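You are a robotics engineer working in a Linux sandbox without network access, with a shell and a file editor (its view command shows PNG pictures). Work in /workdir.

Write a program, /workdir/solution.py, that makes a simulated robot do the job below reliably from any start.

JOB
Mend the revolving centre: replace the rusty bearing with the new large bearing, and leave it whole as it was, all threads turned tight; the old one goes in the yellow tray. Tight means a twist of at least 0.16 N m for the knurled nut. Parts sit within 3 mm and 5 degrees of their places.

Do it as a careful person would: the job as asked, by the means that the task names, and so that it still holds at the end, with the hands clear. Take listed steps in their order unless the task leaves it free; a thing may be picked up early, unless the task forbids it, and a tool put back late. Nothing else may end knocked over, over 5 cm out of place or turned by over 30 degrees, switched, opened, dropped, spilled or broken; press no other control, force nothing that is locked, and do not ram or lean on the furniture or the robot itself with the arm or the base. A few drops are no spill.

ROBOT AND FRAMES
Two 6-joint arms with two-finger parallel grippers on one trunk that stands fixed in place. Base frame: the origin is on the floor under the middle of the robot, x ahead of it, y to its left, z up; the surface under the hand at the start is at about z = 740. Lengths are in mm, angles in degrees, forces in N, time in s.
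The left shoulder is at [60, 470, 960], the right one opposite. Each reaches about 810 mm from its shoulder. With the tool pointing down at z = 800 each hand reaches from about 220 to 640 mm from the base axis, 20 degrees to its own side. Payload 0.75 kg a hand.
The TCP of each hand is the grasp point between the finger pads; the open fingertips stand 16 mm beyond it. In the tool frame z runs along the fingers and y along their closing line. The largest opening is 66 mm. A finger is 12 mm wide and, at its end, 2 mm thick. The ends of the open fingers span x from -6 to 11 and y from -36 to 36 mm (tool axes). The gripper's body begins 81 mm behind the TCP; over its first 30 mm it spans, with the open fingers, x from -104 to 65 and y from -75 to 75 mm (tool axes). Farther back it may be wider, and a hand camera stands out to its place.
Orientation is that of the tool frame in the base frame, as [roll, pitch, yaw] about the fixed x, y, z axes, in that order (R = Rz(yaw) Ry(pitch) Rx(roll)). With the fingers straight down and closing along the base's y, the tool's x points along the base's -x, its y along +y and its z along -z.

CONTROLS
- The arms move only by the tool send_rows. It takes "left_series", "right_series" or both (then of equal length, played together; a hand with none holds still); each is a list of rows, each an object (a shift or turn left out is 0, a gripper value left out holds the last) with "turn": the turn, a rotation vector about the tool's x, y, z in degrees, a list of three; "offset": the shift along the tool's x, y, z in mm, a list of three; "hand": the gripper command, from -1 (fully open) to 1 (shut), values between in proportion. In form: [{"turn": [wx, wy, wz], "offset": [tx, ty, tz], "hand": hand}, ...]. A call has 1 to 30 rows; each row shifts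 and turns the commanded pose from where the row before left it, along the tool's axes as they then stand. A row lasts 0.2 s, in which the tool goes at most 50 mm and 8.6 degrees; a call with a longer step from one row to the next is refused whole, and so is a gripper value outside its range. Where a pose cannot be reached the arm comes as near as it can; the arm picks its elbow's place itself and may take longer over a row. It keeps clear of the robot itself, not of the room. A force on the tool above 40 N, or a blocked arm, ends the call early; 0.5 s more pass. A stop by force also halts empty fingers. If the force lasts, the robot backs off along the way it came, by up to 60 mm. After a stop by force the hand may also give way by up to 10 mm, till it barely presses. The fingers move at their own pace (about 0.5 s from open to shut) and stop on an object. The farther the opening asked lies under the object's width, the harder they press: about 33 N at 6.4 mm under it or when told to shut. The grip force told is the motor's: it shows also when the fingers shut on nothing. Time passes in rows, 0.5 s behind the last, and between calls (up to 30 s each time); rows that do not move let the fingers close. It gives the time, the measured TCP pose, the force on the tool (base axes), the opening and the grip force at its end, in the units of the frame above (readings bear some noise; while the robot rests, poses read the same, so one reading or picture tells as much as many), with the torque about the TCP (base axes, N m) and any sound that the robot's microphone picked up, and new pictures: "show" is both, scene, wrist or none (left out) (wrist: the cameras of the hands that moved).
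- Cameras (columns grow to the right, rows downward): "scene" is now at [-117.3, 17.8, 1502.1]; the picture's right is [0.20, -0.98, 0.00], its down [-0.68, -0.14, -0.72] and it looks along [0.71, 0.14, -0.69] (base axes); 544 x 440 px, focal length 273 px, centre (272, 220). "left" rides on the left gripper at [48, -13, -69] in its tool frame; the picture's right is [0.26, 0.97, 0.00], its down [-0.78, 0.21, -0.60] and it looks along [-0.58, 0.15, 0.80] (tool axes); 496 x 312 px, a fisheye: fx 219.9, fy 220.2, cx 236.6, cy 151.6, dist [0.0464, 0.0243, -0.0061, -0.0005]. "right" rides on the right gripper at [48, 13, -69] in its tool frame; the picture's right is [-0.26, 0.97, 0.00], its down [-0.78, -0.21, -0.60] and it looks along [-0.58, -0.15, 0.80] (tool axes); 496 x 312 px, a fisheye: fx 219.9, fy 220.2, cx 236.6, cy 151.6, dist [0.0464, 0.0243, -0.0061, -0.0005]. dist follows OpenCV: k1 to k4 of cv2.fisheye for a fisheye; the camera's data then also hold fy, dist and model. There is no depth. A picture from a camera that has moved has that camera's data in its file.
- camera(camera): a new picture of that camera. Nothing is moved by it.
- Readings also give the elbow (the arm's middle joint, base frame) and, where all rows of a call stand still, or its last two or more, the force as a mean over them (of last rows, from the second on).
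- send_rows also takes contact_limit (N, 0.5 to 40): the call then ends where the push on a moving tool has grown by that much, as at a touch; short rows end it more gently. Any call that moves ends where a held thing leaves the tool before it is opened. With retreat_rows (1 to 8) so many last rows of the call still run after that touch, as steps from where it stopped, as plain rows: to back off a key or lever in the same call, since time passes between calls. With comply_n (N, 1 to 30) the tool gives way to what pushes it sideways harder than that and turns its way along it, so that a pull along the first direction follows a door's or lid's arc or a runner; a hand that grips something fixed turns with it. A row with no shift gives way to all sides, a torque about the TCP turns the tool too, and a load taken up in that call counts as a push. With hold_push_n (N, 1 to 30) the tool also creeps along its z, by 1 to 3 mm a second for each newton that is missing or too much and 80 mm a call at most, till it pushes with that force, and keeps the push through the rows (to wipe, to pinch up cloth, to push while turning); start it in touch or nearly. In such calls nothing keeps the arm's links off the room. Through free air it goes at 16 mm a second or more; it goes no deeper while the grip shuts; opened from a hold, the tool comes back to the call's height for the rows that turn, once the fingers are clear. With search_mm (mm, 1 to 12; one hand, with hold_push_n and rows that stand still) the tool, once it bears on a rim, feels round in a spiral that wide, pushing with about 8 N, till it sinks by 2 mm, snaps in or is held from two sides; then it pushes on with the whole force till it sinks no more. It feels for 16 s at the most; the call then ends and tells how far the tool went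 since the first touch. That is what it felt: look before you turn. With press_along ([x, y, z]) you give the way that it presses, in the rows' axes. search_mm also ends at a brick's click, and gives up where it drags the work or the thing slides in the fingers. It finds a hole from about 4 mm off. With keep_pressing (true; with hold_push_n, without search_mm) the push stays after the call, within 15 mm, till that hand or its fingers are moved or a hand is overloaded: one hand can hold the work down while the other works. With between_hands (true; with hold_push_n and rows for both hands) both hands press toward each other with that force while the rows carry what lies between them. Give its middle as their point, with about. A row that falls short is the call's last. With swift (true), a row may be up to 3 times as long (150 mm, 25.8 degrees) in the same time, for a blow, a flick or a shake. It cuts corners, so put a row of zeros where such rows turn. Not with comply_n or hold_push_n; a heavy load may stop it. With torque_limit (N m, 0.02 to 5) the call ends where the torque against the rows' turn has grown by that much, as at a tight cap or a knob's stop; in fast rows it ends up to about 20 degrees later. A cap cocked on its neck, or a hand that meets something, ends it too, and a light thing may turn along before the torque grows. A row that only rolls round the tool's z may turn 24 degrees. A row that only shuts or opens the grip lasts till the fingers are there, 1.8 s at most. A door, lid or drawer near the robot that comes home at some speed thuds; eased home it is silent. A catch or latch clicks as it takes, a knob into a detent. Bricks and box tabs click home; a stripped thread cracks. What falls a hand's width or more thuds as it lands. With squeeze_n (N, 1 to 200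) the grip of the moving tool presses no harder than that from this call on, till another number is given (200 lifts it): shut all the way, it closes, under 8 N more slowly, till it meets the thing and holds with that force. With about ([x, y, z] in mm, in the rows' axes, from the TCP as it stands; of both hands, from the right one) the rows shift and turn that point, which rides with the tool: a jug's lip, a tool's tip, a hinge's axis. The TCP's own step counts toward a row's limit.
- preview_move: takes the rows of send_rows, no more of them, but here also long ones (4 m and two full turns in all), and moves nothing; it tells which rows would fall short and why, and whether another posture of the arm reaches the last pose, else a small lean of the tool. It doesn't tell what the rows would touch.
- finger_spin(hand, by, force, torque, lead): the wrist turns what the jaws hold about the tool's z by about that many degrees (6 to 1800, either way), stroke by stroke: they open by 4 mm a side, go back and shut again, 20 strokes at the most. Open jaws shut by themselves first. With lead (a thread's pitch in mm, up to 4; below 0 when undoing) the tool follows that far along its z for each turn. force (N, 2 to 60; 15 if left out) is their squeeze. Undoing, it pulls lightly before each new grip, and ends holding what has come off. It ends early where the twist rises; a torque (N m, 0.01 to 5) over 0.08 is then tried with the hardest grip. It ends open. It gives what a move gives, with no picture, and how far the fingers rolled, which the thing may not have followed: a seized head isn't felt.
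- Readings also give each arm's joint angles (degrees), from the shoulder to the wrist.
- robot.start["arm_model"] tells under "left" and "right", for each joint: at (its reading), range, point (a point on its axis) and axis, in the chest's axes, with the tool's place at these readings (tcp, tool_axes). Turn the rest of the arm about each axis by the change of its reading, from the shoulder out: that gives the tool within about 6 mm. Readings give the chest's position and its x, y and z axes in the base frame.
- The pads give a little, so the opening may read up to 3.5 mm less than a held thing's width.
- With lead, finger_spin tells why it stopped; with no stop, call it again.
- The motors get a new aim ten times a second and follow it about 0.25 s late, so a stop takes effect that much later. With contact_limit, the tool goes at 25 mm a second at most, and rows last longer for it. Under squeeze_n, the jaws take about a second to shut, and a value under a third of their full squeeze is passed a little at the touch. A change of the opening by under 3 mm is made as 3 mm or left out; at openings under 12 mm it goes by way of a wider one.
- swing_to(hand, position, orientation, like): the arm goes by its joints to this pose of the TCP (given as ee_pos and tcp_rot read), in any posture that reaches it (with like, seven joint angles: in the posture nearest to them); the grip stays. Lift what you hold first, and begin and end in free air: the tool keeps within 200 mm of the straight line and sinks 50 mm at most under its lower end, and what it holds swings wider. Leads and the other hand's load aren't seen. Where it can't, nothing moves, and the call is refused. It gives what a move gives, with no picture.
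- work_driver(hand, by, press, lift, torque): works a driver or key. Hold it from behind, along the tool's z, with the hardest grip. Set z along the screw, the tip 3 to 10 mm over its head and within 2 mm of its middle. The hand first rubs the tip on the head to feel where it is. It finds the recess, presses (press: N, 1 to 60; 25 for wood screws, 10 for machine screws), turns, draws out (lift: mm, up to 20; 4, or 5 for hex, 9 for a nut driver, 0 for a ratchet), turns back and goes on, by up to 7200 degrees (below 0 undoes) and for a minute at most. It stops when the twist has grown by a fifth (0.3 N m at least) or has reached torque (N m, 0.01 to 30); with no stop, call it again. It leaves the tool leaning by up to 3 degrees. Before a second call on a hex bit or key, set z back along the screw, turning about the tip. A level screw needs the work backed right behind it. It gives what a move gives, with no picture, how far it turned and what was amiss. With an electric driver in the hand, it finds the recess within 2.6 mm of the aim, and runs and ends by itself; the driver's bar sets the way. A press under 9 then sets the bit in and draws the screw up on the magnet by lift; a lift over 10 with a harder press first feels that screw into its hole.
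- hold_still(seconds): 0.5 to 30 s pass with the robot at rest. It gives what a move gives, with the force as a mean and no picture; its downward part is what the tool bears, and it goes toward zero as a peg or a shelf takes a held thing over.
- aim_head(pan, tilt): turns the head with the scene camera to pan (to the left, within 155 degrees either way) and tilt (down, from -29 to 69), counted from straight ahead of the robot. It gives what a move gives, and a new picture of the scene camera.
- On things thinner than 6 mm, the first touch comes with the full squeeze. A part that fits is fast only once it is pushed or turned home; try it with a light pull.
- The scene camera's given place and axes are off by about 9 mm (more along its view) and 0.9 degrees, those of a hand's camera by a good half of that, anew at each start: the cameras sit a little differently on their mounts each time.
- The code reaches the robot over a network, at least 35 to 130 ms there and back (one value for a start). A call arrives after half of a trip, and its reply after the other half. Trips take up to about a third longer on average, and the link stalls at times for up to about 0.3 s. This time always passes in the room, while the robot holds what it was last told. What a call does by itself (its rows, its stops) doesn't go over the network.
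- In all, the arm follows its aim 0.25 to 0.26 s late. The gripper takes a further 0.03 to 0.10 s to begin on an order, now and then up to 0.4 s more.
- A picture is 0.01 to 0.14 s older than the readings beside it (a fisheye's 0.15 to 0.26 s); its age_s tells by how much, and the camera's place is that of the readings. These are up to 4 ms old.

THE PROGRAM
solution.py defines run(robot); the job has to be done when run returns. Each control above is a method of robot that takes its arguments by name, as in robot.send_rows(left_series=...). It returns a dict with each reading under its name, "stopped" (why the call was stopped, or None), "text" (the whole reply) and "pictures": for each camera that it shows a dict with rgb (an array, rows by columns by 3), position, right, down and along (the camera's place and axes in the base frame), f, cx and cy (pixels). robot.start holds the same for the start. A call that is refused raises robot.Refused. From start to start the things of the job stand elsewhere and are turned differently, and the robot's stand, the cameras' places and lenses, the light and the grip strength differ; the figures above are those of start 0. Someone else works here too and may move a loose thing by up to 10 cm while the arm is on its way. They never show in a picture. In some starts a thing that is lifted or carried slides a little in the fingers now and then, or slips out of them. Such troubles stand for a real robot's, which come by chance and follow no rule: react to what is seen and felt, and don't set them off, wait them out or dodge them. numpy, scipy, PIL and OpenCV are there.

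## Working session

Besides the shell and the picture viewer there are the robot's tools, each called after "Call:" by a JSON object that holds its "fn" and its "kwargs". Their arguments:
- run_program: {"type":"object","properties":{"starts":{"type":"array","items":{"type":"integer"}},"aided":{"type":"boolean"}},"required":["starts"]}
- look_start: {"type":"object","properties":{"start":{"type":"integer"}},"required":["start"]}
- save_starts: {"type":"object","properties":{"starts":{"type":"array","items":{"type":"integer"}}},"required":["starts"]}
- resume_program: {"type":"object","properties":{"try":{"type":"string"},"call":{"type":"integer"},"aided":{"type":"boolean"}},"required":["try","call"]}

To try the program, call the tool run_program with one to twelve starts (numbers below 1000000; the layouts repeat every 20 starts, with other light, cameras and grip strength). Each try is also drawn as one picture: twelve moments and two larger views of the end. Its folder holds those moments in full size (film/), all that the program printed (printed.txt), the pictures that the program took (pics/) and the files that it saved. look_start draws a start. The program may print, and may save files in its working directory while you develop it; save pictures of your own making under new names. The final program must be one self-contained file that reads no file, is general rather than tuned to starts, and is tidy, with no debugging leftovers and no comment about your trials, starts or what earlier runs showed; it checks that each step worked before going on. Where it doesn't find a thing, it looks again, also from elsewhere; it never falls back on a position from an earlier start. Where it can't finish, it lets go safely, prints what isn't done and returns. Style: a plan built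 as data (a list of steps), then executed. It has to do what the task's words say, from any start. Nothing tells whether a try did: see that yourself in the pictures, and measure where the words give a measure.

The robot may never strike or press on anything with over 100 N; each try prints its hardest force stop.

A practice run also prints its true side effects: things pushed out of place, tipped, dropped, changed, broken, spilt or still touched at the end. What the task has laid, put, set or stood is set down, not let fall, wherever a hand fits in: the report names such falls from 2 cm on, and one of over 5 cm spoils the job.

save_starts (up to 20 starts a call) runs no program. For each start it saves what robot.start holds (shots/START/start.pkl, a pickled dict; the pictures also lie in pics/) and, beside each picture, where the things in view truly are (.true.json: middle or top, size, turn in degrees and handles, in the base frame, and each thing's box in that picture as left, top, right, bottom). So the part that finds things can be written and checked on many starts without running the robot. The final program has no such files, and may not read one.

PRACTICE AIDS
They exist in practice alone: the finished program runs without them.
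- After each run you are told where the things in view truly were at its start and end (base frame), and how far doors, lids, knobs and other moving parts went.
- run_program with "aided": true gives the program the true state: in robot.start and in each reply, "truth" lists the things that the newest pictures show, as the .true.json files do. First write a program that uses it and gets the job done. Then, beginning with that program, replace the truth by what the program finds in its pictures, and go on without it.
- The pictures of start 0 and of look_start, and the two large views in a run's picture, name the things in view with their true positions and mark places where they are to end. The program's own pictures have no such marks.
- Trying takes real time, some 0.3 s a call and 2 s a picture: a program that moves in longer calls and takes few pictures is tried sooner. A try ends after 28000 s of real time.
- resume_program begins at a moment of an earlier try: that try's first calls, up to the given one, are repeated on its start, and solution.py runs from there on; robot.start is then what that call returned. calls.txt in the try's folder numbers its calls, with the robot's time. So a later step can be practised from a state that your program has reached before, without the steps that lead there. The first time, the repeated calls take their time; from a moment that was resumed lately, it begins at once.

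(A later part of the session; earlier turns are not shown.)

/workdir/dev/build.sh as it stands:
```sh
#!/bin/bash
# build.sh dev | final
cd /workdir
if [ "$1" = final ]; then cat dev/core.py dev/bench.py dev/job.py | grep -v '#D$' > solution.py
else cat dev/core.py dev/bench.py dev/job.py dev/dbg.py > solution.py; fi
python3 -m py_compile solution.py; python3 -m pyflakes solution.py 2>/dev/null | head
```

```bash
cd /workdir; sed -n 340,396p dev/core.py; cat dev/bench.py
```

```text
                change = np.linalg.solve(information + stiffness,
                                         jacobian.T @ (trust * error) + stiffness @ step)
                step, error = step - change, error - jacobian @ change
        close = np.exp(-0.5 * (error / 0.8) ** 2)
        return step, information, float((close * weight).sum()), float((close * np.sqrt(weight)).mean())

    def solve(self, prior, spread, tries=0):
        """Best fit from the prior and from further guesses scattered over its spread."""
        edges = self.visible(prior)
        if len(edges) < 12:
            return Found(prior, np.zeros(6), np.zeros((6, 6)), 0.0, 0.0)
        guesses = [np.zeros(6)]
        if tries:
            guesses += self.scatter(prior, spread, edges, tries)
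        results = [self.refine(prior, spread, guess, (6, 4, 3)) for guess in guesses]
        stiffness = np.linalg.inv(spread)
        step = max(results, key=lambda r: r[2] - 0.5 * r[0] @ stiffness @ r[0])[0]
        return Found(prior, *self.refine(prior, spread, step, (2.5, 2)))

    def scatter(self, prior, spread, edges, keep):
        """The steps out of many random ones whose edges lie best on the blurred picture's."""
        edges = edges[::len(edges) // 150 + 1]
        spots, along = self.pixels(prior, edges)
        across = along[:, ::-1] * [-1, 1]
        _, jacobian = slope(lambda x: self.picture.project(apply(prior @ nudge(x), edges[:, :3])).ravel(),
                            np.zeros(6))
        random = np.random.default_rng(0)
        root = np.linalg.cholesky(spread)
        steps = random.normal(size=(4000, 6)) @ root.T * 1.2
        for blur, shrink in ((2.5, 0.25), (1.5, 0.08), (1.0, 0)):
            image = cv2.GaussianBlur(self.picture.smooth, (0, 0), blur)
            moved = spots + (steps @ jacobian.T).reshape(len(steps), -1, 2)
            change = (self.picture.sample(moved + blur * across, image)
                      - self.picture.sample(moved - blur * across, image))
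            strength = np.select([edges[:, 6] == BLUE, edges[:, 6] == DARK],
                                 [change[..., 0] - change[..., 2], change.mean(2)],
                                 0.4 * np.linalg.norm(change, axis=2))
            order = np.argsort(-np.clip(strength, -25, 25).mean(1))
            if shrink:
                steps = np.repeat(steps[order[:40]], 50, 0)
                steps += random.normal(size=steps.shape) @ root.T * shrink
        chosen = []
        for index in order:
            if all(np.abs(jacobian @ (steps[index] - other)).max() > 3 for other in chosen):
                chosen.append(steps[index])
            if len(chosen) == keep:
                break
        return chosen


class Found:
    def __init__(self, prior, step, information, weight, share):
        self.frame = prior @ nudge(step)
        self.step, self.information, self.weight, self.share = step, information, weight, share


def spread_of(*sigmas):


# ---------------------------------------------------------------- colours seen from above

# Colours relative to the table's: log of red over blue, of green over both, and of brightness.
TABLE = (0.0, 0.0, 0.0)
STEEL = (-0.25, -0.05, 0.15)
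SHINE = (-0.12, -0.09, 0.35)
BRASS = (0.8, 0.24, -0.13)
BLACK = (-0.26, -0.06, -0.8)
RUST = (0.36, -0.07, -0.6)
RED_SEAL = (0.35, -0.29, -0.05)
BLUE_SEAL = (-1.07, -0.08, -0.23)
BLUE_PAINT = (-0.74, -0.02, -0.55)
HOLE = (0.0, 0.0, -1.3)
BRASS_HOLE = (0.6, 0.13, -1.5)


class PlanView:
    """A square of a level plane as a picture shows it, in colours relative to the table's."""

    def __init__(self, picture, camera, middle, half, level, cell, screens=()):
        self.cell = cell
        self.grid = np.asarray(middle[:2]) + self.offsets(half)
        points = apply(inverse(camera), np.dstack([self.grid, np.full(self.grid.shape[:2], level)]))
        pixels = picture.project(points)
        self.seen = picture.inside(pixels) & (points[..., 2] > 0)
        for shape, place in screens:
            back = inverse(place)
            hidden = shape.hides(apply(back, points[::3, ::3].reshape(-1, 3)), back[:3, 3], 2.0)
            hidden = hidden.reshape(points[::3, ::3].shape[:2]).astype(np.uint8)
            self.seen &= cv2.resize(hidden, self.seen.shape, interpolation=cv2.INTER_NEAREST) == 0
        red, green, blue = np.log(np.moveaxis(picture.sample(pixels), -1, 0) + 8)
        self.tone = np.dstack([red - blue, green - (red + blue) / 2, (red + green + blue) / 3])
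        wooden = self.seen & (np.abs(self.tone - [0.3, 0.055, 4.5]) < [0.3, 0.05, 0.7]).all(-1)
        if wooden.any():
            self.tone -= np.median(self.tone[wooden], 0)

    def offsets(self, half):
        steps = self.cell * np.arange(-int(half / self.cell), int(half / self.cell) + 1)
        return np.dstack(np.meshgrid(steps, steps, indexing="ij"))

    def unlike(self, colour):
        off = (((self.tone - colour) / [0.33, 0.17, 0.55]) ** 2).sum(-1)
        return np.where(self.seen, off / (1 + off), 0.6).astype(np.float32)

    def misfit(self, patches):
        """For each cell, how badly a pattern of (mask, colour) patches fits there, from 0 to 1."""
        return sum(cv2.filter2D(self.unlike(colour), -1, mask / mask.sum(), borderType=cv2.BORDER_REPLICATE)
                   for mask, colour in patches) / len(patches)

    def best(self, misfit):
        index = np.unravel_index(misfit.argmin(), misfit.shape)
        return float(misfit[index]), self.grid[index]

    def rings(self, paint):
        """Misfit of concentric (from, to, colour) rings."""
        off = np.linalg.norm(self.offsets(paint[-1][1]), axis=-1)
        return self.misfit([((off >= low) & (off <= high), colour) for low, high, colour in paint])

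    def plate(self, angles):
        """Misfit and frame of the blue plate with bare table round it, turned by one of the angles."""
        results = []
        for angle in angles:
            x, y = np.moveaxis(self.offsets(100) @ turn([0, 0, angle])[:2, :2], -1, 0)
            out = np.maximum(np.abs(x) - Plate.HALF[0], np.abs(y) - Plate.HALF[1])
            patches = [(out < 0, BLUE_PAINT), ((out > 0) & (out < 14), TABLE)]
            results.append((*self.best(self.misfit(patches)), angle))
        misfit, place, angle = min(results, key=lambda result: result[0])
        return misfit, level_frame(place, 0, angle)

    def blob(self, mask):
        """The places of the largest connected piece of a mask."""
        count, labels = cv2.connectedComponents((mask & self.seen).astype(np.uint8))
        if count < 2:
            return np.zeros((0, 2))
        return self.grid[labels == 1 + np.bincount(labels.ravel())[1:].argmax()]

    def tray(self):
        """Frame of the yellow tray if all of it shows, else None."""
        places = self.blob((self.tone[..., 0] > 0.35) & (self.tone[..., 1] > 0.12))
        if len(places) * self.cell ** 2 < 7000:
            return None
        middle, size, angle = cv2.minAreaRect(places.astype(np.float32))
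        if np.abs(np.sort(size) - np.sort(2 * TRAY_HALF)).max() > 22:
            return None
        return level_frame(middle, 0, angle + 90 * (size[1] > size[0]))

    def leaflet(self):
        """Frame at the middle of the leaflet's foot with x pointing behind it, or None."""
        places = self.blob((self.tone[..., 0] < -0.06) & (self.tone[..., 2] > 0.1))
        if len(places) * self.cell ** 2 < 10000:
            return None
        feet = []
        for angle in range(-44, 45, 2):
            local = places @ turn([0, 0, angle])[:2, :2]
            front = np.sort(local[:, 0])[10]
            along = local[local[:, 0] < front + 16, 1]
            feet.append((len(along), angle, [front, (along.min() + along.max()) / 2, 0]))
        _, angle, foot = max(feet)
        return level_frame(turn([0, 0, angle]) @ foot, 0, angle)


def level_frame(place, height, heading=0.0):
    return pose([place[0], place[1], height], turn([0, 0, heading]))


# ---------------------------------------------------------------- the things of the job

class Part:
    """A ring of the centre.

    seat is the height of its foot on the spindle, entry a height just over its first close fit,
    tips the height of the fingertips over its foot, and paint the colours of its top.
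    """

    def __init__(self, name, profile, bore, rings, seat, entry, tips, paint, weight=0.0):
        self.name, self.seat, self.entry, self.tips, self.weight = name, seat, entry, tips, weight
        self.shape = Turned(profile, bore, rings)
        self.outline = Turned(profile, outlined=False)
        self.radius, self.height = self.shape.radius, self.shape.height
        self.paint = paint + [(self.radius + 3, self.radius + 9, TABLE)]


def bearing(name, radius, height, bore, seal, seat, colours):
    radii = (bore, *seal, radius)
    rings = [(r, height) for r in radii] + [(bore, 0.3), (radius, 0.3)]
    paint = [(0, bore - 1.5, HOLE)] + [(a + 0.4, b - 0.4, c) for a, b, c in zip(radii, radii[1:], colours)]
    return Part(name, [(radius, 0), (radius, height)], bore, rings, seat, 125, 1, paint)


RUSTY = bearing("rusty bearing", 17.5, 10, 8.6, (11.4, 15.1), 68, (RUST, BLACK, RUST))
LARGE = bearing("large bearing", 17.5, 10, 8.6, (11.4, 15.1), 68, (SHINE, RED_SEAL, SHINE))
SMALL = bearing("small bearing", 16, 9, 7.6, (10.1, 13.9), 92.6, (STEEL, BLUE_SEAL, STEEL))
SPACER = Part("brass spacer", [(11.5, 0), (11.5, 15)], 7.6, [(11.5, 0.3), (11.5, 15), (7.6, 15), (7.6, 0.3)],
              seat=77.8, entry=125, tips=3.5, paint=[(0, 6.5, BRASS_HOLE), (8.2, 11, BRASS), (12.5, 14, TABLE)])
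CONE = Part("cone head", [(27.1, 0), (27.1, 25.8), (14.3, 48)], 10.5,
            [(27.1, 0), (27.1, 25.8), (14.3, 48), (10.5, 48)], seat=65, entry=107, tips=10,
            paint=[(0, 6, HOLE), (6, 9.5, HOLE), (11, 14, STEEL), (16, 22, TABLE)], weight=4.3)
COLLAR = Part("flanged collar", [(10, 0), (10, 12), (13.5, 12), (13.5, 22)], 7.6,
              [(10, 0.3), (13.5, 12), (13.5, 22), (7.6, 22)],
              seat=101.5, entry=125, tips=14, paint=[(0, 6.5, (0, 0, -1.8)), (8.2, 10.5, BLACK), (10.5, 13, BLACK)])
NUT = Part("knurled nut", [(13.85, 0), (13.85, 14)], 5.2, [(13.85, 0.5), (13.85, 14), (5.2, 14)],
           seat=123.5, entry=141, tips=2, paint=[(0, 4.2, BRASS_HOLE), (5.8, 8, BRASS), (11, 13.2, BRASS)])

SPINDLE_TOP = 138.0
SPINDLE = Turned([(20, 11), (20, 46), (12, 46), (12, 68), (8.5, 68), (8.5, 92), (7.5, 93), (7.5, 119),
                  (5, 121), (5, SPINDLE_TOP)], outlined=False)
TRAY_HALF, TRAY_FLOOR, TRAY_RIM = np.array([65.0, 50.0]), 4.0, 25.0
TABLE_HEIGHT = 740.0


class Bench:
    """What stands where, in a frame with the base's axes on the table under the spindle."""

    def __init__(self, picture):
        camera = shifted(picture.frame, -TABLE_HEIGHT * UP)
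        misfit, plate = PlanView(picture, camera, (480, 0), 420, 9, 4).plate(range(-90, 90, 10))
        if misfit > 0.4:
            raise Trouble("the stand is not in sight")
        self.scores = [misfit]  #D
        angles = turn_of(plate[:3, :3])[2] + np.arange(-8, 9, 2)
        plate = PlanView(picture, camera, plate[:2, 3], 120, 9, 2).plate(angles)[1]
        self.frame = pose(plate[:3, 3] + TABLE_HEIGHT * UP)
        self.plate = pose(axes=plate[:3, :3])
        camera, middle = inverse(self.frame) @ picture.frame, np.array([420, 0]) - plate[:2, 3]
        self.tray = PlanView(picture, camera, middle, 480, 18, 3).tray()
        if self.tray is None:
            raise Trouble("the tray is not in sight")
        view = PlanView(picture, camera, middle, 480, 0, 4)
        self.leaflet = view.leaflet()
        bare = cv2.medianBlur((view.unlike(TABLE) < 0.5).astype(np.uint8), 3)
        self.grid = view.grid
        self.room = view.cell * cv2.distanceTransform(np.pad(bare, 1), cv2.DIST_L2, 5)[1:-1, 1:-1]
        self.stack = [RUSTY, SPACER, SMALL, CONE, COLLAR, NUT]
        self.places = {}
        redness = cv2.GaussianBlur(view.tone[..., 1], (0, 0), 1.5)
        aside = (cv2.dilate(self.room, np.ones((25, 25))) < 20) | (self.heights(self.grid, 5) > 0)
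        self.places[LARGE] = view.best(redness + aside)[1]
        self.scores += [view.best(redness + aside)[0], view.best(redness + aside + (np.linalg.norm(self.grid - self.places[LARGE], axis=-1) < 40))[0]]  #D

    def heights(self, places, margin, skip=()):
        """Height of what stands within margin of each of the places."""
        def local(frame):
            return np.moveaxis((places - frame[:2, 3]) @ frame[:2, :2], -1, 0)

        def box(frame, half):
            x, y = np.abs(local(frame))
            return (x < half[0] + margin) & (y < half[1] + margin)

        off = np.linalg.norm(places, axis=-1) - margin
        found = [15.0 * box(self.plate, Plate.HALF), 68.0 * (off < 20), SPINDLE_TOP * (off < 8)]
        found += [(part.seat + part.height) * (off < part.radius) for part in self.stack]
        found += [part.height * (np.linalg.norm(places - place, axis=-1) < part.radius + margin)
                  for part, place in self.places.items() if part not in skip]
        if "tray" not in skip:
            found.append(TRAY_RIM * box(self.tray, TRAY_HALF))
        if self.leaflet is not None:
            behind, along = local(self.leaflet)
            found.append(np.clip(1.8 * (behind + margin + 8), 0, 270) * (np.abs(along) < 225 + margin))
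        return np.max(found, 0)

    def clears(self, points, margin, skip=()):
        heights = self.heights(points[..., :2], margin, skip)
        return bool(np.all((heights == 0) | (points[..., 2] > heights + margin / 2)))

    def room_near(self, place):
        return self.room[np.linalg.norm(self.grid - place, axis=-1) < 60].max(initial=0)

    def free_places(self, part, shoulder):
        """Bare spots with room for the part and the fingers, first those between stand and shoulder."""
        places = self.grid[::4, ::4][self.room[::4, ::4] > part.radius + 30]
        places = places[self.heights(places, part.radius + 38, [part]) == 0]
        places = places[np.linalg.norm(places, axis=1) > 125]
        return places[np.argsort(np.linalg.norm(places - 0.2 * shoulder[:2], axis=1))]
```

```bash
cd /workdir; sed -n 1,330p dev/job.py
```

```text
# ---------------------------------------------------------------- the job

AXIS = np.zeros(2)
HELD_SPREAD = spread_of(1.5, 0.4, 2.0, 0.7, 5.0, 0.01)
TIGHT = 0.3


def hand_points(arm, opening):
    """Points on the underside of the fingers, their rail, both cameras and the wrist."""
    fingers = [(x, side * (opening / 2 + y), z) for side in (1, -1)
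               for z, xs, ys in ((16, (-5, 10), (0, 3)), (0, (-8, 12), (0, 10)), (-20, (-15, 0, 16), (3, 18)),
                                 (-45, (-22, 3, 28), (5, 17, 28))) for x in xs for y in ys]
    rail = [(x, y, z) for x, z in ((-20, -81), (0, -81), (20, -81), (20, -105)) for y in np.linspace(-76, 76, 12)]
    camera = [(x, arm.mount[1, 3] + y, z) for y in (-12, 0, 12)
              for x, z in ((35, -95), (46, -78), (64, -80), (62, -100))]
    wrist = [(x, y, z) for y in (-21, -7, 7, 21) for x, z in
             ((26, -145), (26, -170), (26, -195), (-44, -95), (-66, -114), (-90, -106), (-112, -100), (-120, -122))]
    return np.array(fingers + rail + camera + wrist)


def grip_on(part, lean=0.0):
    """The part's frame in the tool's when it is well held."""
    rise = np.sin(np.radians(lean))
    return inverse(pose([0, 0, part.tips + 4 + 7 * rise], hand_axes(0, lean)) @ pose([-4 * rise, 0, -12]))


def span_for(part):
    return min(66.0, 2 * part.radius + 14)


class Job:
    def __init__(self, robot):
        self.robot = robot
        self.arms = [Arm(robot, side, pose(TABLE_HEIGHT * UP)) for side in ("left", "right")]
        self.worker = self.busy = self.bench = None

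    # seeing

    def view(self, arm, target, distance, swerve=0.0, ahead=15.0):
        """A free pose from which the hand's camera sees a point from about that far, clear of the fingers."""
        way = np.array([-np.sin(np.radians(ahead)), 0, np.cos(np.radians(ahead))])
        for farther in range(0, 200, 15):
            for aside in (0, 30, -30):
                axes = hand_axes(arm.outward(target) + swerve + aside)
                sight = arm.mount[:3, 3] * [1, 0, 1] + (distance + farther) * way
                goal = arm.lean_in(pose(target - axes @ sight, axes), target)
                if self.bench.clears(apply(goal, self.points(arm)), 18):
                    return goal
        raise Trouble("there is no room for a look")

    def points(self, arm):
        points = hand_points(arm, arm.opening)
        if arm.held:
            return np.vstack([points, apply(arm.hold, circle(arm.held.radius, 0, 8)[:, :3])])
        return points

    def screens(self, arm):
        screens = [arm.finger_screen()]
        if arm.held:
            screens.append((arm.held.outline, inverse(arm.camera_in_tool()) @ arm.hold))
        return screens

    def column(self, arm):
        """The spindle and the parts on it, as screens."""
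        camera = inverse(arm.camera())
        return [(SPINDLE, camera)] + [(part.outline, camera @ pose(part.seat * UP)) for part in self.bench.stack]

    def see_stand(self, arm, picture, least=0.45):
        bodies = [(Plate(), self.bench.plate), (SPINDLE, pose())]
        whole = NUT in self.bench.stack and not arm.calibrated
        bodies += [(part.shape if whole and part in (CONE, NUT) else part.outline, pose(part.seat * UP))
                   for part in self.bench.stack]
        return arm.learn(lambda state: inverse(arm.camera(state)), picture, bodies, self.screens(arm), least).good

    def see_held(self, arm, picture):
        """Measures how the part sits in the fingers, and returns by how much it has tipped in them."""
        camera = inverse(arm.camera_in_tool())
        fit = Fit(picture, [(arm.held.shape, pose())], [arm.finger_screen()] + self.column(arm)[:1])
        found = fit.solve(camera @ arm.hold, HELD_SPREAD, 4)
        if found.share < 0.55:
            found = max(found, fit.solve(camera @ arm.hold, 9 * HELD_SPREAD, 8), key=lambda other: other.share)
        FITS.append((fit, found))  #D
        say('    held %.2f' % found.share, found.step, 'truth', truth(arm.held, self.bench), 'est', (arm.camera() @ found.frame)[:3, 3])  #D
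        if found.share < 0.4:
            return 0.0
        arm.hold[:3, 3] = (inverse(camera) @ found.frame)[:3, 3]
        return np.hypot(*found.step[3:5])

    def look(self, arm):
        picture = arm.picture()
        arm.drift()
        shot(arm, picture)  #D
        return picture

    def calibrate(self, arm):
        """Learns the arm's errors from views of the stand and of its own fingers."""
        seen = 0
        for swerve, distance, opening in ((0, 290, 66), (45, 225, 45), (-30, 225, 56), (20, 330, 66), (-50, 260, 45)):
            arm.open_to(opening)
            self.travel(arm, self.view(arm, 50 * UP, distance, swerve, 22))
            picture = self.look(arm)
            arm.learn(lambda state: inverse(arm.camera_in_tool(state)), picture,
                      [(Fingers(arm.opening), pose())], (), 0.5)
            seen += self.see_stand(arm, picture)
            if seen == 3:
                arm.calibrated = True
                say('  calibrated', arm.side, arm.state)  #D
                return
        raise Trouble("the stand could not be measured")

    def guess(self, arm, picture, part, middle, half, ruled_out=()):
        """Misfit and place of what looks most like the part standing on the table."""
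        view = PlanView(picture, arm.camera(), middle, half, part.height, 1.0, self.screens(arm))
        misfit = view.rings(part.paint) + (self.bench.heights(view.grid, 0, self.bench.places) > 0)
        for place in ruled_out:
            misfit += np.linalg.norm(view.grid - place, axis=-1) < 20
        return view.best(misfit)

    def scan(self, arm):
        """Takes a picture, notes where the loose parts in it stand now, and returns their feet."""
        picture, seen = self.look(arm), {}
        for part, place in self.bench.places.items():
            misfit, place = self.guess(arm, picture, part, place, 135)
            if misfit > 0.42:
                continue
            fit = Fit(picture, [(part.shape, pose())], self.screens(arm))
            rise = 0.4 if arm is self.worker else 2.5
            found = fit.solve(inverse(arm.camera()) @ level_frame(place, 0), spread_of(2, 2, rise, 0.4, 0.4, 0.01), 3)
            FITS.append((fit, found))  #D
            say('    scan', part.name, '%.2f %.2f' % (misfit, found.share), (arm.camera() @ found.frame)[:3, 3], truth(part, self.bench))  #D
            if misfit - 0.3 * found.share < 0.16:
                seen[part] = (arm.camera() @ found.frame)[:3, 3]
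        self.bench.places.update({part: foot[:2] for part, foot in seen.items()})
        return seen

    def inspect(self, arm, part, place):
        """Looks at a place from close by, and returns the part's foot if it stands there."""
        for _ in range(3):
            self.travel(arm, self.view(arm, np.r_[place, part.height], 140))
            foot = self.scan(arm).get(part)
            if foot is None or np.linalg.norm(foot[:2] - place) < 25:
                return foot
            place = foot[:2]
        return None

    def find(self, arm, part):
        """The part's foot: looks where it was last seen, then farther and farther round."""
        last = self.bench.places[part]
        foot = self.inspect(arm, part, last)
        ruled_out = []
        for off, angle in [(0, 0)] + [(off, angle) for off in (130, 260) for angle in range(0, 360, 60)]:
            if foot is not None:
                return foot
            middle = last + turn([0, 0, angle])[:2, 0] * off
            if self.bench.room_near(middle) < 20:
                continue
            self.travel(arm, self.view(arm, np.r_[middle, 0], 320))
            self.bench.places[part] = last
            misfit, place = self.guess(arm, self.look(arm), part, middle, 170, ruled_out)
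            say('    search', part.name, middle, '%.2f' % misfit, place, truth(part, self.bench))  #D
            if misfit < 0.5:
                self.bench.places[part] = place
                foot = self.inspect(arm, part, place)
                ruled_out.append(place)
        raise Trouble(f"the {part.name} is not to be found")

    # moving about

    def rest(self, arm):
        side = 1 if arm.side == "left" else -1
        goal = inverse(arm.stand) @ pose([310, 430 * side, 1040], hand_axes(0))
        if arm is self.busy:
            self.travel(arm, goal)
        else:
            arm.swing(goal)

    def use(self, arm):
        """Lets the other arm withdraw, and makes this one ready."""
        if self.busy not in (None, arm):
            self.rest(self.busy)
        self.busy = arm
        if not arm.calibrated:
            self.calibrate(arm)
        return arm

    def travel(self, arm, goal):
        """Up, across over whatever stands between, and down to the goal."""
        points, start = self.points(arm), arm.where
        far = np.linalg.norm(goal[:2, 3] - start[:2, 3]) > 40
        for level in range(55 if far else 0, 300, 6):
            first, last = (arm.lean_in(shifted(end, max(0, level - apply(end, points)[:, 2].min()) * UP))
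                           for end in (start, goal))
            across = arm.arc(first, last, 25)
            if self.bench.clears(np.array([apply(frame, points) for frame in arm.arc(first, last, 12)]), 12):
                break
        else:
            raise Trouble("there is no clear way")
        if not arm.aim_known:
            self.go(arm, arm.line(start, first, 12))
            arm.swing(first)
            start = first
        up, down = (arm.line(a, b, 15) if np.linalg.norm(gap(a, b)[:3]) > 2 else []
                    for a, b in ((start, first), (last, goal)))
        self.go(arm, up + across + down)

    def go(self, arm, poses):
        stopped = not arm.follow(poses)
        self.check_grip(arm)
        if stopped:
            raise Trouble(f"the arm was stopped: {arm.reply['stopped']}")

    def check_grip(self, arm):
        part = arm.held
        if part and not -5 < arm.opening - 2 * part.radius < 2.5:
            say('    GRIP', part.name, arm.opening, truth(part, self.bench))  #D
            arm.held = None
            self.bench.places[part] = apply(arm.where, arm.hold[:3, 3])[:2]
            raise Trouble(f"the {part.name} is not in the fingers")

    def grasp(self, arm, part, frame):
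        arm.shut()
        if not -5 < arm.opening - 2 * part.radius < 2.5:
            say('    MISS', part.name, arm.opening, truth(part, self.bench))  #D
            arm.open_to(span_for(part))
            raise Trouble(f"the fingers missed the {part.name}")
        arm.held, arm.hold = part, inverse(arm.where) @ frame
        arm.hold[1, 3] = 0.0

    def release(self, arm):
        part, arm.held = arm.held, None
        arm.ease()
        arm.open_to(span_for(part))

    def foot(self, arm):
        return apply(arm.where, arm.hold[:3, 3])

    def holding(self, arm, place, height, heading):
        """The tool's pose that puts the held part's foot there."""
        return level_frame(place, height, heading) @ inverse(arm.hold)

    # on the table

    def heading_for(self, arm, part, place, lean, skip=(), least=6):
        """A heading with which the hand reaches and fits round the part at that place, or None."""
        points, grip, goals = hand_points(arm, span_for(part)), inverse(grip_on(part, lean)), {}
        for swerve in sorted(range(-150, 151, 5), key=abs):
            goal = level_frame(place, 0, arm.outward(place) + swerve) @ grip
            stretch, reach = arm.stretch(goal)
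            if stretch > reach - least / 3:
                break
            goals[swerve] = apply(goal, points)
        for margin in range(15, least - 1, -3):
            for swerve, points in goals.items():
                if self.bench.clears(points, margin, (part, *skip)):
                    return arm.outward(place) + swerve
        return None

    def carriers(self, part, place, skip=()):
        """The arms and leans that serve for the part at that place, the handiest first."""
        ways = [(self.worker, 0, 6)] + [(arm, lean, least) for least, most in ((12, 33), (6, 45))
                                        for arm in self.arms for lean in range(0, most + 1, 3)]
        return ((arm, lean) for arm, lean, least in ways
                if self.heading_for(arm, part, place, lean, skip, least) is not None)

    def carrier(self, part):
        return next(self.carriers(part, self.bench.places[part]), None)

    def hinders(self, part, place):
        """Whether the part, standing there, would be in the way of taking up another."""
        places = self.bench.places
        near = [other for other in places if np.linalg.norm(places[other] - place) < 190]
        before = [self.carrier(other) for other in near]
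        places[part] = place
        after = [self.carrier(other) for other in near]
        del places[part]
        return before != after

    def spot_for(self, part, *carriers):
        """A free spot that suits the carriers as well as the upright working hand, or None."""
        worker = self.worker
        for place in self.bench.free_places(part, worker.shoulder):
            if (260 < np.linalg.norm(place - worker.shoulder[:2]) < 565
                    and all(self.heading_for(arm, part, place, lean) is not None for arm, lean in carriers)
                    and self.heading_for(worker, part, place, 0) is not None and not self.hinders(part, place)):
                return place
        return None

    def pick(self, arm, part, foot, lean):
        heading = self.heading_for(arm, part, foot[:2], lean)
        if heading is None:
            raise Trouble(f"the hand does not fit round the {part.name}")
        frame = level_frame(foot, foot[2], heading)
        goal = frame @ inverse(grip_on(part, lean))
        arm.open_to(span_for(part))
        self.travel(arm, shifted(goal, (part.height - part.tips + 10) * UP))
        self.go(arm, arm.line(arm.where, shifted(goal, 3 * UP), 6))
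        arm.settle(goal, 1.0, 1.2)
        self.grasp(arm, part, frame)
        del self.bench.places[part]
        say('  picked', part.name, 'lean', lean, 'op', arm.opening, arm.hold[:3, 3])  #D
        self.go(arm, arm.line(arm.where, shifted(goal, 25 * UP), 6))

    def set_down(self, arm, place, level, heading):
        self.travel(arm, self.holding(arm, place, level + 20, heading))
        self.see_held(arm, self.look(arm))
        for depth in (4, 8):
            self.go(arm, arm.line(arm.where, self.holding(arm, place, level - depth, heading), 3))
            if self.foot(arm)[2] > level - depth + 3 and self.foot(arm)[2] < level + 2:
                break
        say('  down', arm.held.name, self.foot(arm), level, depth, arm.force.round(0))  #D
        part, place = arm.held, self.foot(arm)[:2]
        self.release(arm)
        self.go(arm, arm.line(arm.where, shifted(arm.where, (part.height - part.tips + 12) * UP), 7))
        return place

    def park(self, arm, lean=0, *carriers):
        """Stands the held part on a free spot."""
        part = arm.held
        for _ in range(4):
            place = self.spot_for(part, (arm, lean), *carriers)
            if place is None:
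                break
            self.travel(arm, self.view(arm, np.r_[place, 0], 200, ahead=6))
            self.scan(arm)
            heading = self.heading_for(arm, part, place, lean)
            if heading is not None and self.bench.heights(place, part.radius + 25) == 0:
                self.bench.places[part] = self.set_down(arm, place, 0, heading)
                return
```

```bash
cd /workdir; sed -n 330,570p dev/job.py; cat dev/dbg.py; cat dev/resume.txt; cat dev/ed.py
```

```text
                return
        raise Trouble(f"there is no free spot for the {part.name}")

    def fetch(self, part):
        """Takes a part from the table, upright in the working hand, if need be by way of a better spot."""
        arm = self.worker
        for _ in range(5):
            arm = (self.carrier(part) or (arm,))[0]
            foot = self.find(self.use(arm), part)
            carrier = self.carrier(part)
            if carrier is None:
                raise Trouble(f"no hand gets at the {part.name}")
            if carrier[0] is arm:
                self.pick(arm, part, foot, carrier[1])
                if carrier == (self.worker, 0):
                    return
                self.park(*carrier)
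        raise Trouble(f"the {part.name} could not be taken up")

    def lay_in_tray(self, arm, lean):
        self.travel(arm, self.view(arm, self.bench.tray[:3, 3], 330, ahead=10))
        picture = self.look(arm)
        tray = PlanView(picture, arm.camera(), self.bench.tray[:2, 3], 200, 20, 2, self.screens(arm)).tray()
        say('  tray', None if tray is None else tray[:2, 3], self.bench.tray[:2, 3])  #D
        if tray is not None:
            self.bench.tray = tray
        place = self.bench.tray[:2, 3]
        heading = self.heading_for(arm, arm.held, place, lean, ["tray"])
        if heading is None:
            raise Trouble("the tray is out of reach")
        self.set_down(arm, place, TRAY_FLOOR, heading)

    # on the spindle

    def twist(self, start, end, place=AXIS):
        """Slides the held part from one height to another while turning it to and fro."""
        arm = self.worker
        rows = np.arange(1, 13)
        angles = arm.outward(AXIS) + 20 * (np.abs((rows - 3) % 12 - 6) - 3)
        arm.follow([self.holding(arm, place, start + (end - start) * row / 12, angle)
                    for row, angle in zip(rows, angles)], swift=True)
        say('    twist %.1f->%.1f' % (start, end), np.round(place, 1), self.foot(arm), arm.force.round(0), arm.opening)  #D
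        self.check_grip(arm)
        return self.foot(arm)[2]

    def straddle(self, part, height, swerve=0.0):
        """Brings the open fingers round a part on the spindle, and returns the part's frame."""
        arm = self.use(self.worker)
        frame = level_frame(AXIS, height, arm.outward(AXIS) + swerve)
        goal = frame @ inverse(grip_on(part))
        arm.open_to(span_for(part))
        self.travel(arm, pose(178 * UP, goal[:3, :3]))
        if not self.see_stand(arm, self.look(arm)):
            raise Trouble("the stand is not where it was")
        self.go(arm, arm.line(arm.where, shifted(goal, 2 * UP), 8))
        arm.settle(goal)
        return frame

    def draw_off(self, part):
        arm = self.worker
        self.grasp(arm, part, self.straddle(part, part.seat))
        self.bench.stack.remove(part)
        say('  grasp', part.name, arm.opening, arm.hold[:3, 3])  #D
        aim = height = self.foot(arm)[2]
        for _ in range(20):
            if height > part.entry - 1:
                break
            start, aim = aim, height + 14
            height = self.twist(start, aim)
        else:
            raise Trouble(f"the {part.name} is stuck on the spindle")
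        self.go(arm, arm.line(arm.where, self.holding(arm, AXIS, SPINDLE_TOP + 15, arm.outward(AXIS)), 4))
        self.see_held(arm, self.look(arm))

    def nut_frame(self, height, swerve):
        return level_frame(AXIS, height, self.worker.outward(AXIS) + swerve)

    def regrip_nut(self, height, swerve):
        """Lets go of the nut, rolls back and takes it again at that height."""
        arm = self.worker
        self.release(arm)
        arm.roll(-2 * swerve)
        frame = self.nut_frame(height, swerve)
        goal = frame @ inverse(grip_on(NUT))
        off = apply(goal, arm.pivot) - apply(arm.where, arm.pivot)
        if np.hypot(*off[:2]) > 1.2 or abs(off[2]) > 1.8:
            arm.settle(goal)
        self.grasp(arm, NUT, frame)

    def nut_lifts(self):
        """Whether the held nut follows a light pull."""
        arm = self.worker
        before = self.foot(arm)[2]
        arm.move(shifted(arm.where, 6 * UP), 2)
        say('    pull', self.foot(arm)[2] - before, arm.force.round(0))  #D
        return self.foot(arm)[2] - before > 2.5

    def unscrew(self):
        arm = self.worker
        self.grasp(arm, NUT, self.straddle(NUT, NUT.seat, -120))
        for stroke in range(1, 19):
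            arm.roll(-240)
            say('    stroke', stroke, self.foot(arm), arm.opening, arm.moment[2])  #D
            if stroke > 6 and self.nut_lifts():
                break
            self.regrip_nut(NUT.seat + min(stroke, 9), -120)
        else:
            raise Trouble("the nut does not come off")
        self.bench.stack.remove(NUT)
        self.go(arm, arm.line(arm.where, shifted(arm.where, 20 * UP), 4))
        self.see_held(arm, self.look(arm))

    def line_up(self, part):
        """Brings the held part onto the spindle's axis, just over its first close fit."""
        arm = self.worker
        heading = arm.outward(AXIS)
        self.travel(arm, self.holding(arm, AXIS, SPINDLE_TOP + 18, heading))
        picture = self.look(arm)
        tipped = self.see_held(arm, picture)
        self.see_stand(arm, picture)
        if tipped > 5:
            raise Trouble(f"the {part.name} has tipped in the fingers")
        arm.settle(self.holding(arm, AXIS, SPINDLE_TOP + 4, heading), 1.0, 3.0)
        if part.entry < SPINDLE_TOP:
            arm.follow(arm.line(arm.where, self.holding(arm, AXIS, part.entry, heading), 3), shake=1.0)
        arm.settle(self.holding(arm, AXIS, part.entry, heading), 0.6, 2.0)

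    def work_down(self, part, goal):
        """Twists the held part down, feeling round where it meets a shoulder, till its foot is at goal."""
        arm = self.worker
        aim = height = self.foot(arm)[2]
        stalls = 0
        while stalls < 9:
            guided = height < part.entry - 9
            place = AXIS if guided or stalls < 2 else turn([0, 0, 137 * stalls])[:2, 0] * (0.9 + 0.2 * stalls)
            start, aim = aim, max(height - (10 if guided else 6) - min(stalls, 3), goal - 10)
            before, height = height, self.twist(start, aim, place)
            stalls = stalls + 1 if before - height < 0.7 else 0
            if height < goal + 2 and stalls or height < goal - 1:
                return
        raise Trouble(f"the {part.name} does not go down")

    def slide_on(self, part):
        arm = self.worker
        self.line_up(part)
        self.work_down(part, part.seat)
        self.see_held(arm, self.look(arm))
        self.release(arm)
        self.bench.stack.append(part)
        self.go(arm, arm.line(arm.where, pose(178 * UP, arm.where[:3, :3]), 8))
        self.see_stand(arm, self.look(arm))
        say('  ON', part.name, truth(part, self.bench))  #D

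    def screw_on(self):
        arm = self.worker
        self.line_up(NUT)
        self.work_down(NUT, 133)
        self.see_held(arm, self.look(arm))
        height = self.foot(arm)[2]
        arm.roll(-120)
        for stroke in range(1, 19):
            arm.move(self.holding(arm, AXIS, height - 4, arm.outward(AXIS) + 120), 2)
            stopped = arm.roll(240, 24 if height > NUT.seat + 2.5 else 10, torque_limit=0.2)["stopped"]
            self.robot.camera(camera=arm.side)  #D
            say('    stroke', stroke, self.foot(arm), arm.opening, arm.force.round(0), arm.moment[2], stopped, truth(NUT, self.bench), arm.reply['text'][-200:] if 'sound' in arm.reply['text'] else '')  #D
            if stopped:
                break
            height -= 1
            self.regrip_nut(height, 120)
        for _ in range(3):  #D
            arm.roll(10, 5)  #D
            say('    more', arm.moment[2], arm.joints[5])  #D
            if abs(arm.moment[2]) > 0.33: break  #D
        self.release(arm)
        self.bench.stack.append(NUT)
        self.go(arm, arm.line(arm.where, pose(178 * UP, arm.where[:3, :3]), 8))
        self.see_stand(arm, self.look(arm))
        say('  ON', truth(NUT, self.bench))  #D

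    # steps

    def survey(self):
        for arm in self.arms:
            self.rest(arm)
        self.robot.aim_head(pan=0, tilt=50)
        self.bench = Bench(Picture(self.robot.camera(camera="scene")["pictures"]["scene"]))
        for arm in self.arms:
            arm.stand = self.bench.frame
        self.arms.sort(key=lambda arm: np.linalg.norm(arm.shoulder))
        self.worker = self.use(self.arms[0])

    def remove(self, part):
        self.unscrew() if part is NUT else self.draw_off(part)
        self.park(self.worker)

    def discard(self, part):
        self.draw_off(part)
        carriers = self.carriers(part, self.bench.tray[:2, 3], ["tray"])
        arm, lean = next(carrier for carrier in carriers if self.spot_for(part, carrier) is not None)
        if (arm, lean) != (self.worker, 0):
            self.park(self.worker, 0, (arm, lean))
            self.pick(arm, part, self.find(self.use(arm), part), lean)
        self.lay_in_tray(arm, lean)

    def mount(self, part):
        self.fetch(part)
        self.screw_on() if part is NUT else self.slide_on(part)

    def finish(self):
        self.rest(self.busy)


PLAN = [
    ("find the centre, the new bearing and the tray", Job.survey),
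    ("unscrew the knurled nut", Job.remove, NUT),
    ("take off the flanged collar", Job.remove, COLLAR),
    ("take off the cone head", Job.remove, CONE),
    ("take off the small bearing", Job.remove, SMALL),
    ("take off the brass spacer", Job.remove, SPACER),
    ("put the rusty bearing in the tray", Job.discard, RUSTY),
    ("fit the new large bearing", Job.mount, LARGE),
    ("put back the brass spacer", Job.mount, SPACER),
    ("put back the small bearing", Job.mount, SMALL),
    ("put back the cone head", Job.mount, CONE),
    ("put back the flanged collar", Job.mount, COLLAR),
    ("screw the knurled nut tight", Job.mount, NUT),
    ("withdraw the hands", Job.finish),
]


def run(robot):
    job = Job(robot)
    for number, (title, action, *things) in enumerate(PLAN):
        if checkpoint(job, number, title): continue  #D
        try:
            action(job, *things)
        except (Trouble, robot.Refused) as trouble:
            print(f"could not {title}: {trouble}")
            say('TROUBLE', trouble)  #D
            return


# ---- DEBUG
import pickle,os,copy,traceback,time
np.set_printoptions(precision=1,suppress=True,linewidth=170)
FITS=[];_last=[];_R=[None]
ALL={p.name:p for p in (RUSTY,LARGE,SMALL,SPACER,CONE,COLLAR,NUT)}
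class Logged:
    def __init__(s,robot):
        s._r=robot;s.start=robot.start;s.Refused=robot.Refused;s.log=[];s.shots=[];s.n=0;s.truth={};s.marks={};s.resume=None;s.clock=0;s.C=None
        if robot.start['clock']>0.5:
            name,step=open('/workdir/dev/resume.txt').read().split()
            d=pickle.load(open('/workdir/runs/%s/log.pkl'%name,'rb'));s.start=d['start'];s.resume=(int(step),d['marks'][int(step)]);s.n=s.resume[1]['n'];s.marks={k:v for k,v in d['marks'].items() if k<int(step)}
        for t in s.start.get('truth') or []:
            if t['name'] in ('knurled nut','cone head'): s.C=t['centre']
        if s.resume: s.C=s.resume[1]['C']
    def __getattr__(s,name):
        def g(**k):
            r=getattr(s._r,name)(**k);s.n+=1;s.clock=r.get('clock',s.clock)
            if r.get('pictures'):
                s.truth={t['name']:t for t in r.get('truth') or []}
                if s.C is None and 'knurled nut' in s.truth: s.C=s.truth['knurled nut']['centre']
            if 'sound' in r.get('text','').lower() or 'heard' in r.get('text','').lower(): say('    SOUND',[l for l in r['text'].split('\n') if 'sound' in l.lower() or 'heard' in l.lower()])
            s.log.append((s.n,name,k,{a:b for a,b in r.items() if a!='text'}));return r
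        return g
    def save(s): pickle.dump(dict(log=s.log,shots=s.shots,start=s.start,marks=s.marks,C=s.C),open('log.pkl','wb'))
def truth(part,bench):
    R=_R[0];t=R.truth.get(part.name)
    return None if t is None or R.C is None else '%s t%d'%(np.array(t['centre'])-[R.C[0],R.C[1],740+part.height/2],t['tilt'])
def overlay(pic,fits,text=''):
    im=cv2.resize(pic.rgb,None,fx=2,fy=2,interpolation=cv2.INTER_CUBIC)
    for fit,found in fits:
        e=fit.visible(found.frame)
        if len(e)==0: continue
        uv,_=fit.pixels(found.frame,e);t,n,w=fit.match(found.frame,e,2);ok=(np.abs(((t-uv)*n).sum(1))<1)&(w>0)
        for p,o in zip(uv,ok): cv2.circle(im,(int((p[0]*2+.5)*16),int((p[1]*2+.5)*16)),14,(0,255,0) if o else (255,0,0),-1,cv2.LINE_AA,4)
        text+=' %.2f/%d'%(found.share,found.weight)
    cv2.putText(im,text,(250,18),0,.55,(255,255,255),3);cv2.putText(im,text,(250,18),0,.55,(0,0,0),1)
    return im
def flush():
    if _last:
        n,p=_last.pop();cv2.imwrite('v%03d.jpg'%n,overlay(p,FITS,str(n))[:,:,::-1])
        _R[0].shots[-1]['shares']=[(type(f.bodies[0][0]).__name__,g.share,g.weight,g.step) for f,g in FITS]
    FITS.clear()
def shot(arm,picture):
    flush();R=_R[0]
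    R.shots.append(dict(n=R.n,side=arm.side,cam=arm.camera(),tool=arm.where,opening=arm.opening,held=arm.held and arm.held.name,hold=copy.copy(arm.hold),truth=R.truth))
    _last.append((len(R.shots),picture));say('   v%d call %d t%.0f'%(len(R.shots),R.n,R.clock))
_log=open('log.txt','w')
def say(*a): print(*a,file=_log,flush=True)
def _pack(v):
    if isinstance(v,Part): return ('PART',v.name)
    if isinstance(v,dict): return {_pack(k):_pack(x) for k,x in v.items()}
    if isinstance(v,(list,set)): return type(v)(_pack(x) for x in v)
    return copy.deepcopy(v)
def _unpack(v):
    if isinstance(v,tuple) and len(v)==2 and isinstance(v[0],str) and v[0]=='PART': return ALL[v[1]]
    if isinstance(v,dict): return {_unpack(k):_unpack(x) for k,x in v.items()}
    if isinstance(v,(list,set)): return type(v)(_unpack(x) for x in v)
    return v
def checkpoint(job,number,title):
    R=_R[0]
    if R.resume:
        step,m=R.resume
        if number<step: return True
        if number==step:
            job.bench=Bench.__new__(Bench);job.bench.__dict__.update(_unpack(m['bench']))
            by={a.side:a for a in job.arms}
            for d in m['arms']: by[d['side']].__dict__.update(_unpack(d))
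            job.arms=[by[d['side']] for d in m['arms']];job.worker=job.arms[0];job.busy=by[m['busy']]
    if number:
        R.marks[number]=dict(n=R.n,C=R.C,bench=_pack(job.bench.__dict__),busy=job.busy.side,arms=[_pack({k:v for k,v in a.__dict__.items() if k not in ('robot','reply')}) for a in job.arms])
    say('STEP',number,title,'call',R.n,'t%.0f'%R.clock,'cpu%.0f'%time.process_time(),job.busy.sag if job.busy else '')
    return False
_run=run
def run(robot):
    _R[0]=R=Logged(robot)
    try: _run(R)
    except Exception:
        say(traceback.format_exc());print(traceback.format_exc()[-400:])
    finally: flush();R.save()
010_start1 150
def edit(f,*pairs):
    s=open(f).read()
    for a,b in pairs:
        assert s.count(a)==1,(s.count(a),a)
        s=s.replace(a,b)
    open(f,'w').write(s)
def between(f,a,b,new):
    s=open(f).read();assert s.count(a)==1,(s.count(a),a)
    i=s.index(a);j=s.index(b,i+1);open(f,'w').write(s[:i]+new+s[j:])
```

```bash
cd /workdir; bash dev/build.sh dev; nproc; free -g | head -2
```

```text
2
               total        used        free      shared  buff/cache   available
Mem:               3           0           3           0           0           3
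```

Call:
{"fn": "run_program", "kwargs": {"starts": [21,24,26,28], "aided": true}}

```text
start 21: the program ran to its end; ended at 1053 s after 492 calls; force stops 1, the hardest at 40 N; side effects: none; picture: runs/015_start21/film.png
truly, at the start (base frame, mm): large bearing middle [531.0, 57.0, 745.0], turned 49.0 degrees; cone head middle [480.0, 140.0, 829.0], turned -90.0 degrees; knurled nut middle [480.0, 140.0, 871.0], turned -90.0 degrees; scrap tray top [386.0, 19.0, 744.0], turned -157.0 degrees; yellow tray middle [386.0, 19.0, 752.0], turned -157.0 degrees; leaflet middle [731.0, 257.0, 873.0], turned -96.0 degrees
truly, at the end (base frame, mm): cone head middle [480.0, 140.0, 829.0], turned -73.0 degrees; flanged collar middle [480.0, 140.0, 852.0], turned -97.0 degrees; knurled nut middle [480.0, 140.0, 880.0], turned -147.0 degrees; rusty bearing middle [386.0, 20.0, 749.0], turned -109.0 degrees; scrap tray top [386.0, 19.0, 744.0], turned -157.0 degrees

start 24: the program ran to its end; ended at 796 s after 409 calls; force stops 0; side effects: none; picture: runs/015_start24/film.png
truly, at the start (base frame, mm): large bearing middle [364.0, 157.0, 745.0], turned -43.0 degrees; cone head middle [430.0, 140.0, 829.0], turned -90.0 degrees; flanged collar middle [430.0, 140.0, 852.0], turned -90.0 degrees; knurled nut middle [430.0, 140.0, 871.0], turned -90.0 degrees; scrap tray top [374.0, -47.0, 744.0], turned -109.0 degrees; yellow tray middle [374.0, -47.0, 752.0], turned -109.0 degrees; leaflet middle [741.0, 22.0, 873.0], turned -101.0 degrees
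truly, at the end (base frame, mm): large bearing middle [430.0, 140.0, 813.0], turned 81.0 degrees; small bearing middle [430.0, 140.0, 837.0], turned -97.0 degrees; rusty bearing middle [373.0, -45.0, 749.0], turned -113.0 degrees; scrap tray top [370.0, -47.0, 744.0], turned -109.0 degrees; yellow tray middle [370.0, -47.0, 752.0], turned -109.0 degrees
could not put back the cone head: the cone head is not to be found

start 26: the program ran to its end; ended at 926 s after 422 calls; force stops 0; side effects: cone head is still touched; picture: runs/015_start26/film.png
truly, at the start (base frame, mm): large bearing middle [373.0, 86.0, 745.0], turned -1.0 degrees; cone head middle [480.0, 90.0, 829.0], turned -90.0 degrees; flanged collar middle [480.0, 90.0, 852.0], turned -90.0 degrees; knurled nut middle [480.0, 90.0, 871.0], turned -90.0 degrees; scrap tray top [494.0, -94.0, 744.0], turned -102.0 degrees; yellow tray middle [494.0, -94.0, 752.0], turned -102.0 degrees; leaflet middle [730.0, 26.0, 873.0], turned -106.0 degrees
truly, at the end (base frame, mm): large bearing middle [480.0, 90.0, 813.0], turned 13.0 degrees; brass spacer middle [480.0, 90.0, 826.0], turned -105.0 degrees; small bearing middle [480.0, 90.0, 838.0], turned -101.0 degrees; cone head middle [485.0, 85.0, 868.0], turned -140.0 degrees; flanged collar middle [436.0, 224.0, 751.0], turned -81.0 degrees; knurled nut middle [387.0, 175.0, 747.0], turned 59.0 degrees; rusty bearing middle [496.0, -90.0, 749.0], turned -138.0 degrees; scrap tray top [494.0, -94.0, 744.0], turned -102.0 degrees; yellow tray middle [494.0, -94.0, 752.0], turned -102.0 degrees; leaflet middle [730.0, 26.0, 873.0], turned -106.0 degrees
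could not put back the cone head: the cone head is not in the fingers

start 28: the program ran to its end; ended at 457 s after 237 calls; force stops 0; side effects: none; picture: runs/015_start28/film.png
truly, at the start (base frame, mm): large bearing middle [438.0, 102.0, 745.0], turned -23.0 degrees; cone head middle [430.0, 190.0, 829.0], turned -90.0 degrees; flanged collar middle [430.0, 190.0, 852.0], turned -90.0 degrees; knurled nut middle [430.0, 190.0, 871.0], turned -90.0 degrees; scrap tray top [409.0, -144.0, 744.0], turned -55.0 degrees; yellow tray middle [409.0, -144.0, 752.0], turned -55.0 degrees
truly, at the end (base frame, mm): large bearing middle [438.0, 102.0, 745.0], turned -23.0 degrees; brass spacer middle [435.0, 326.0, 747.0], turned -74.0 degrees; small bearing middle [294.0, 326.0, 744.0], turned -88.0 degrees; cone head middle [291.0, 183.0, 764.0], turned -105.0 degrees; flanged collar middle [372.0, 310.0, 751.0], turned -80.0 degrees; knurled nut middle [322.0, 263.0, 747.0], turned 120.0 degrees; rusty bearing middle [275.0, 87.0, 745.0], turned -117.0 degrees; scrap tray top [409.0, -144.0, 744.0], turned -55.0 degrees; yellow tray middle [409.0, -144.0, 752.0], turned -55.0 degrees
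could not put the rusty bearing in the tray: the hand does not fit round the rusty bearing
```

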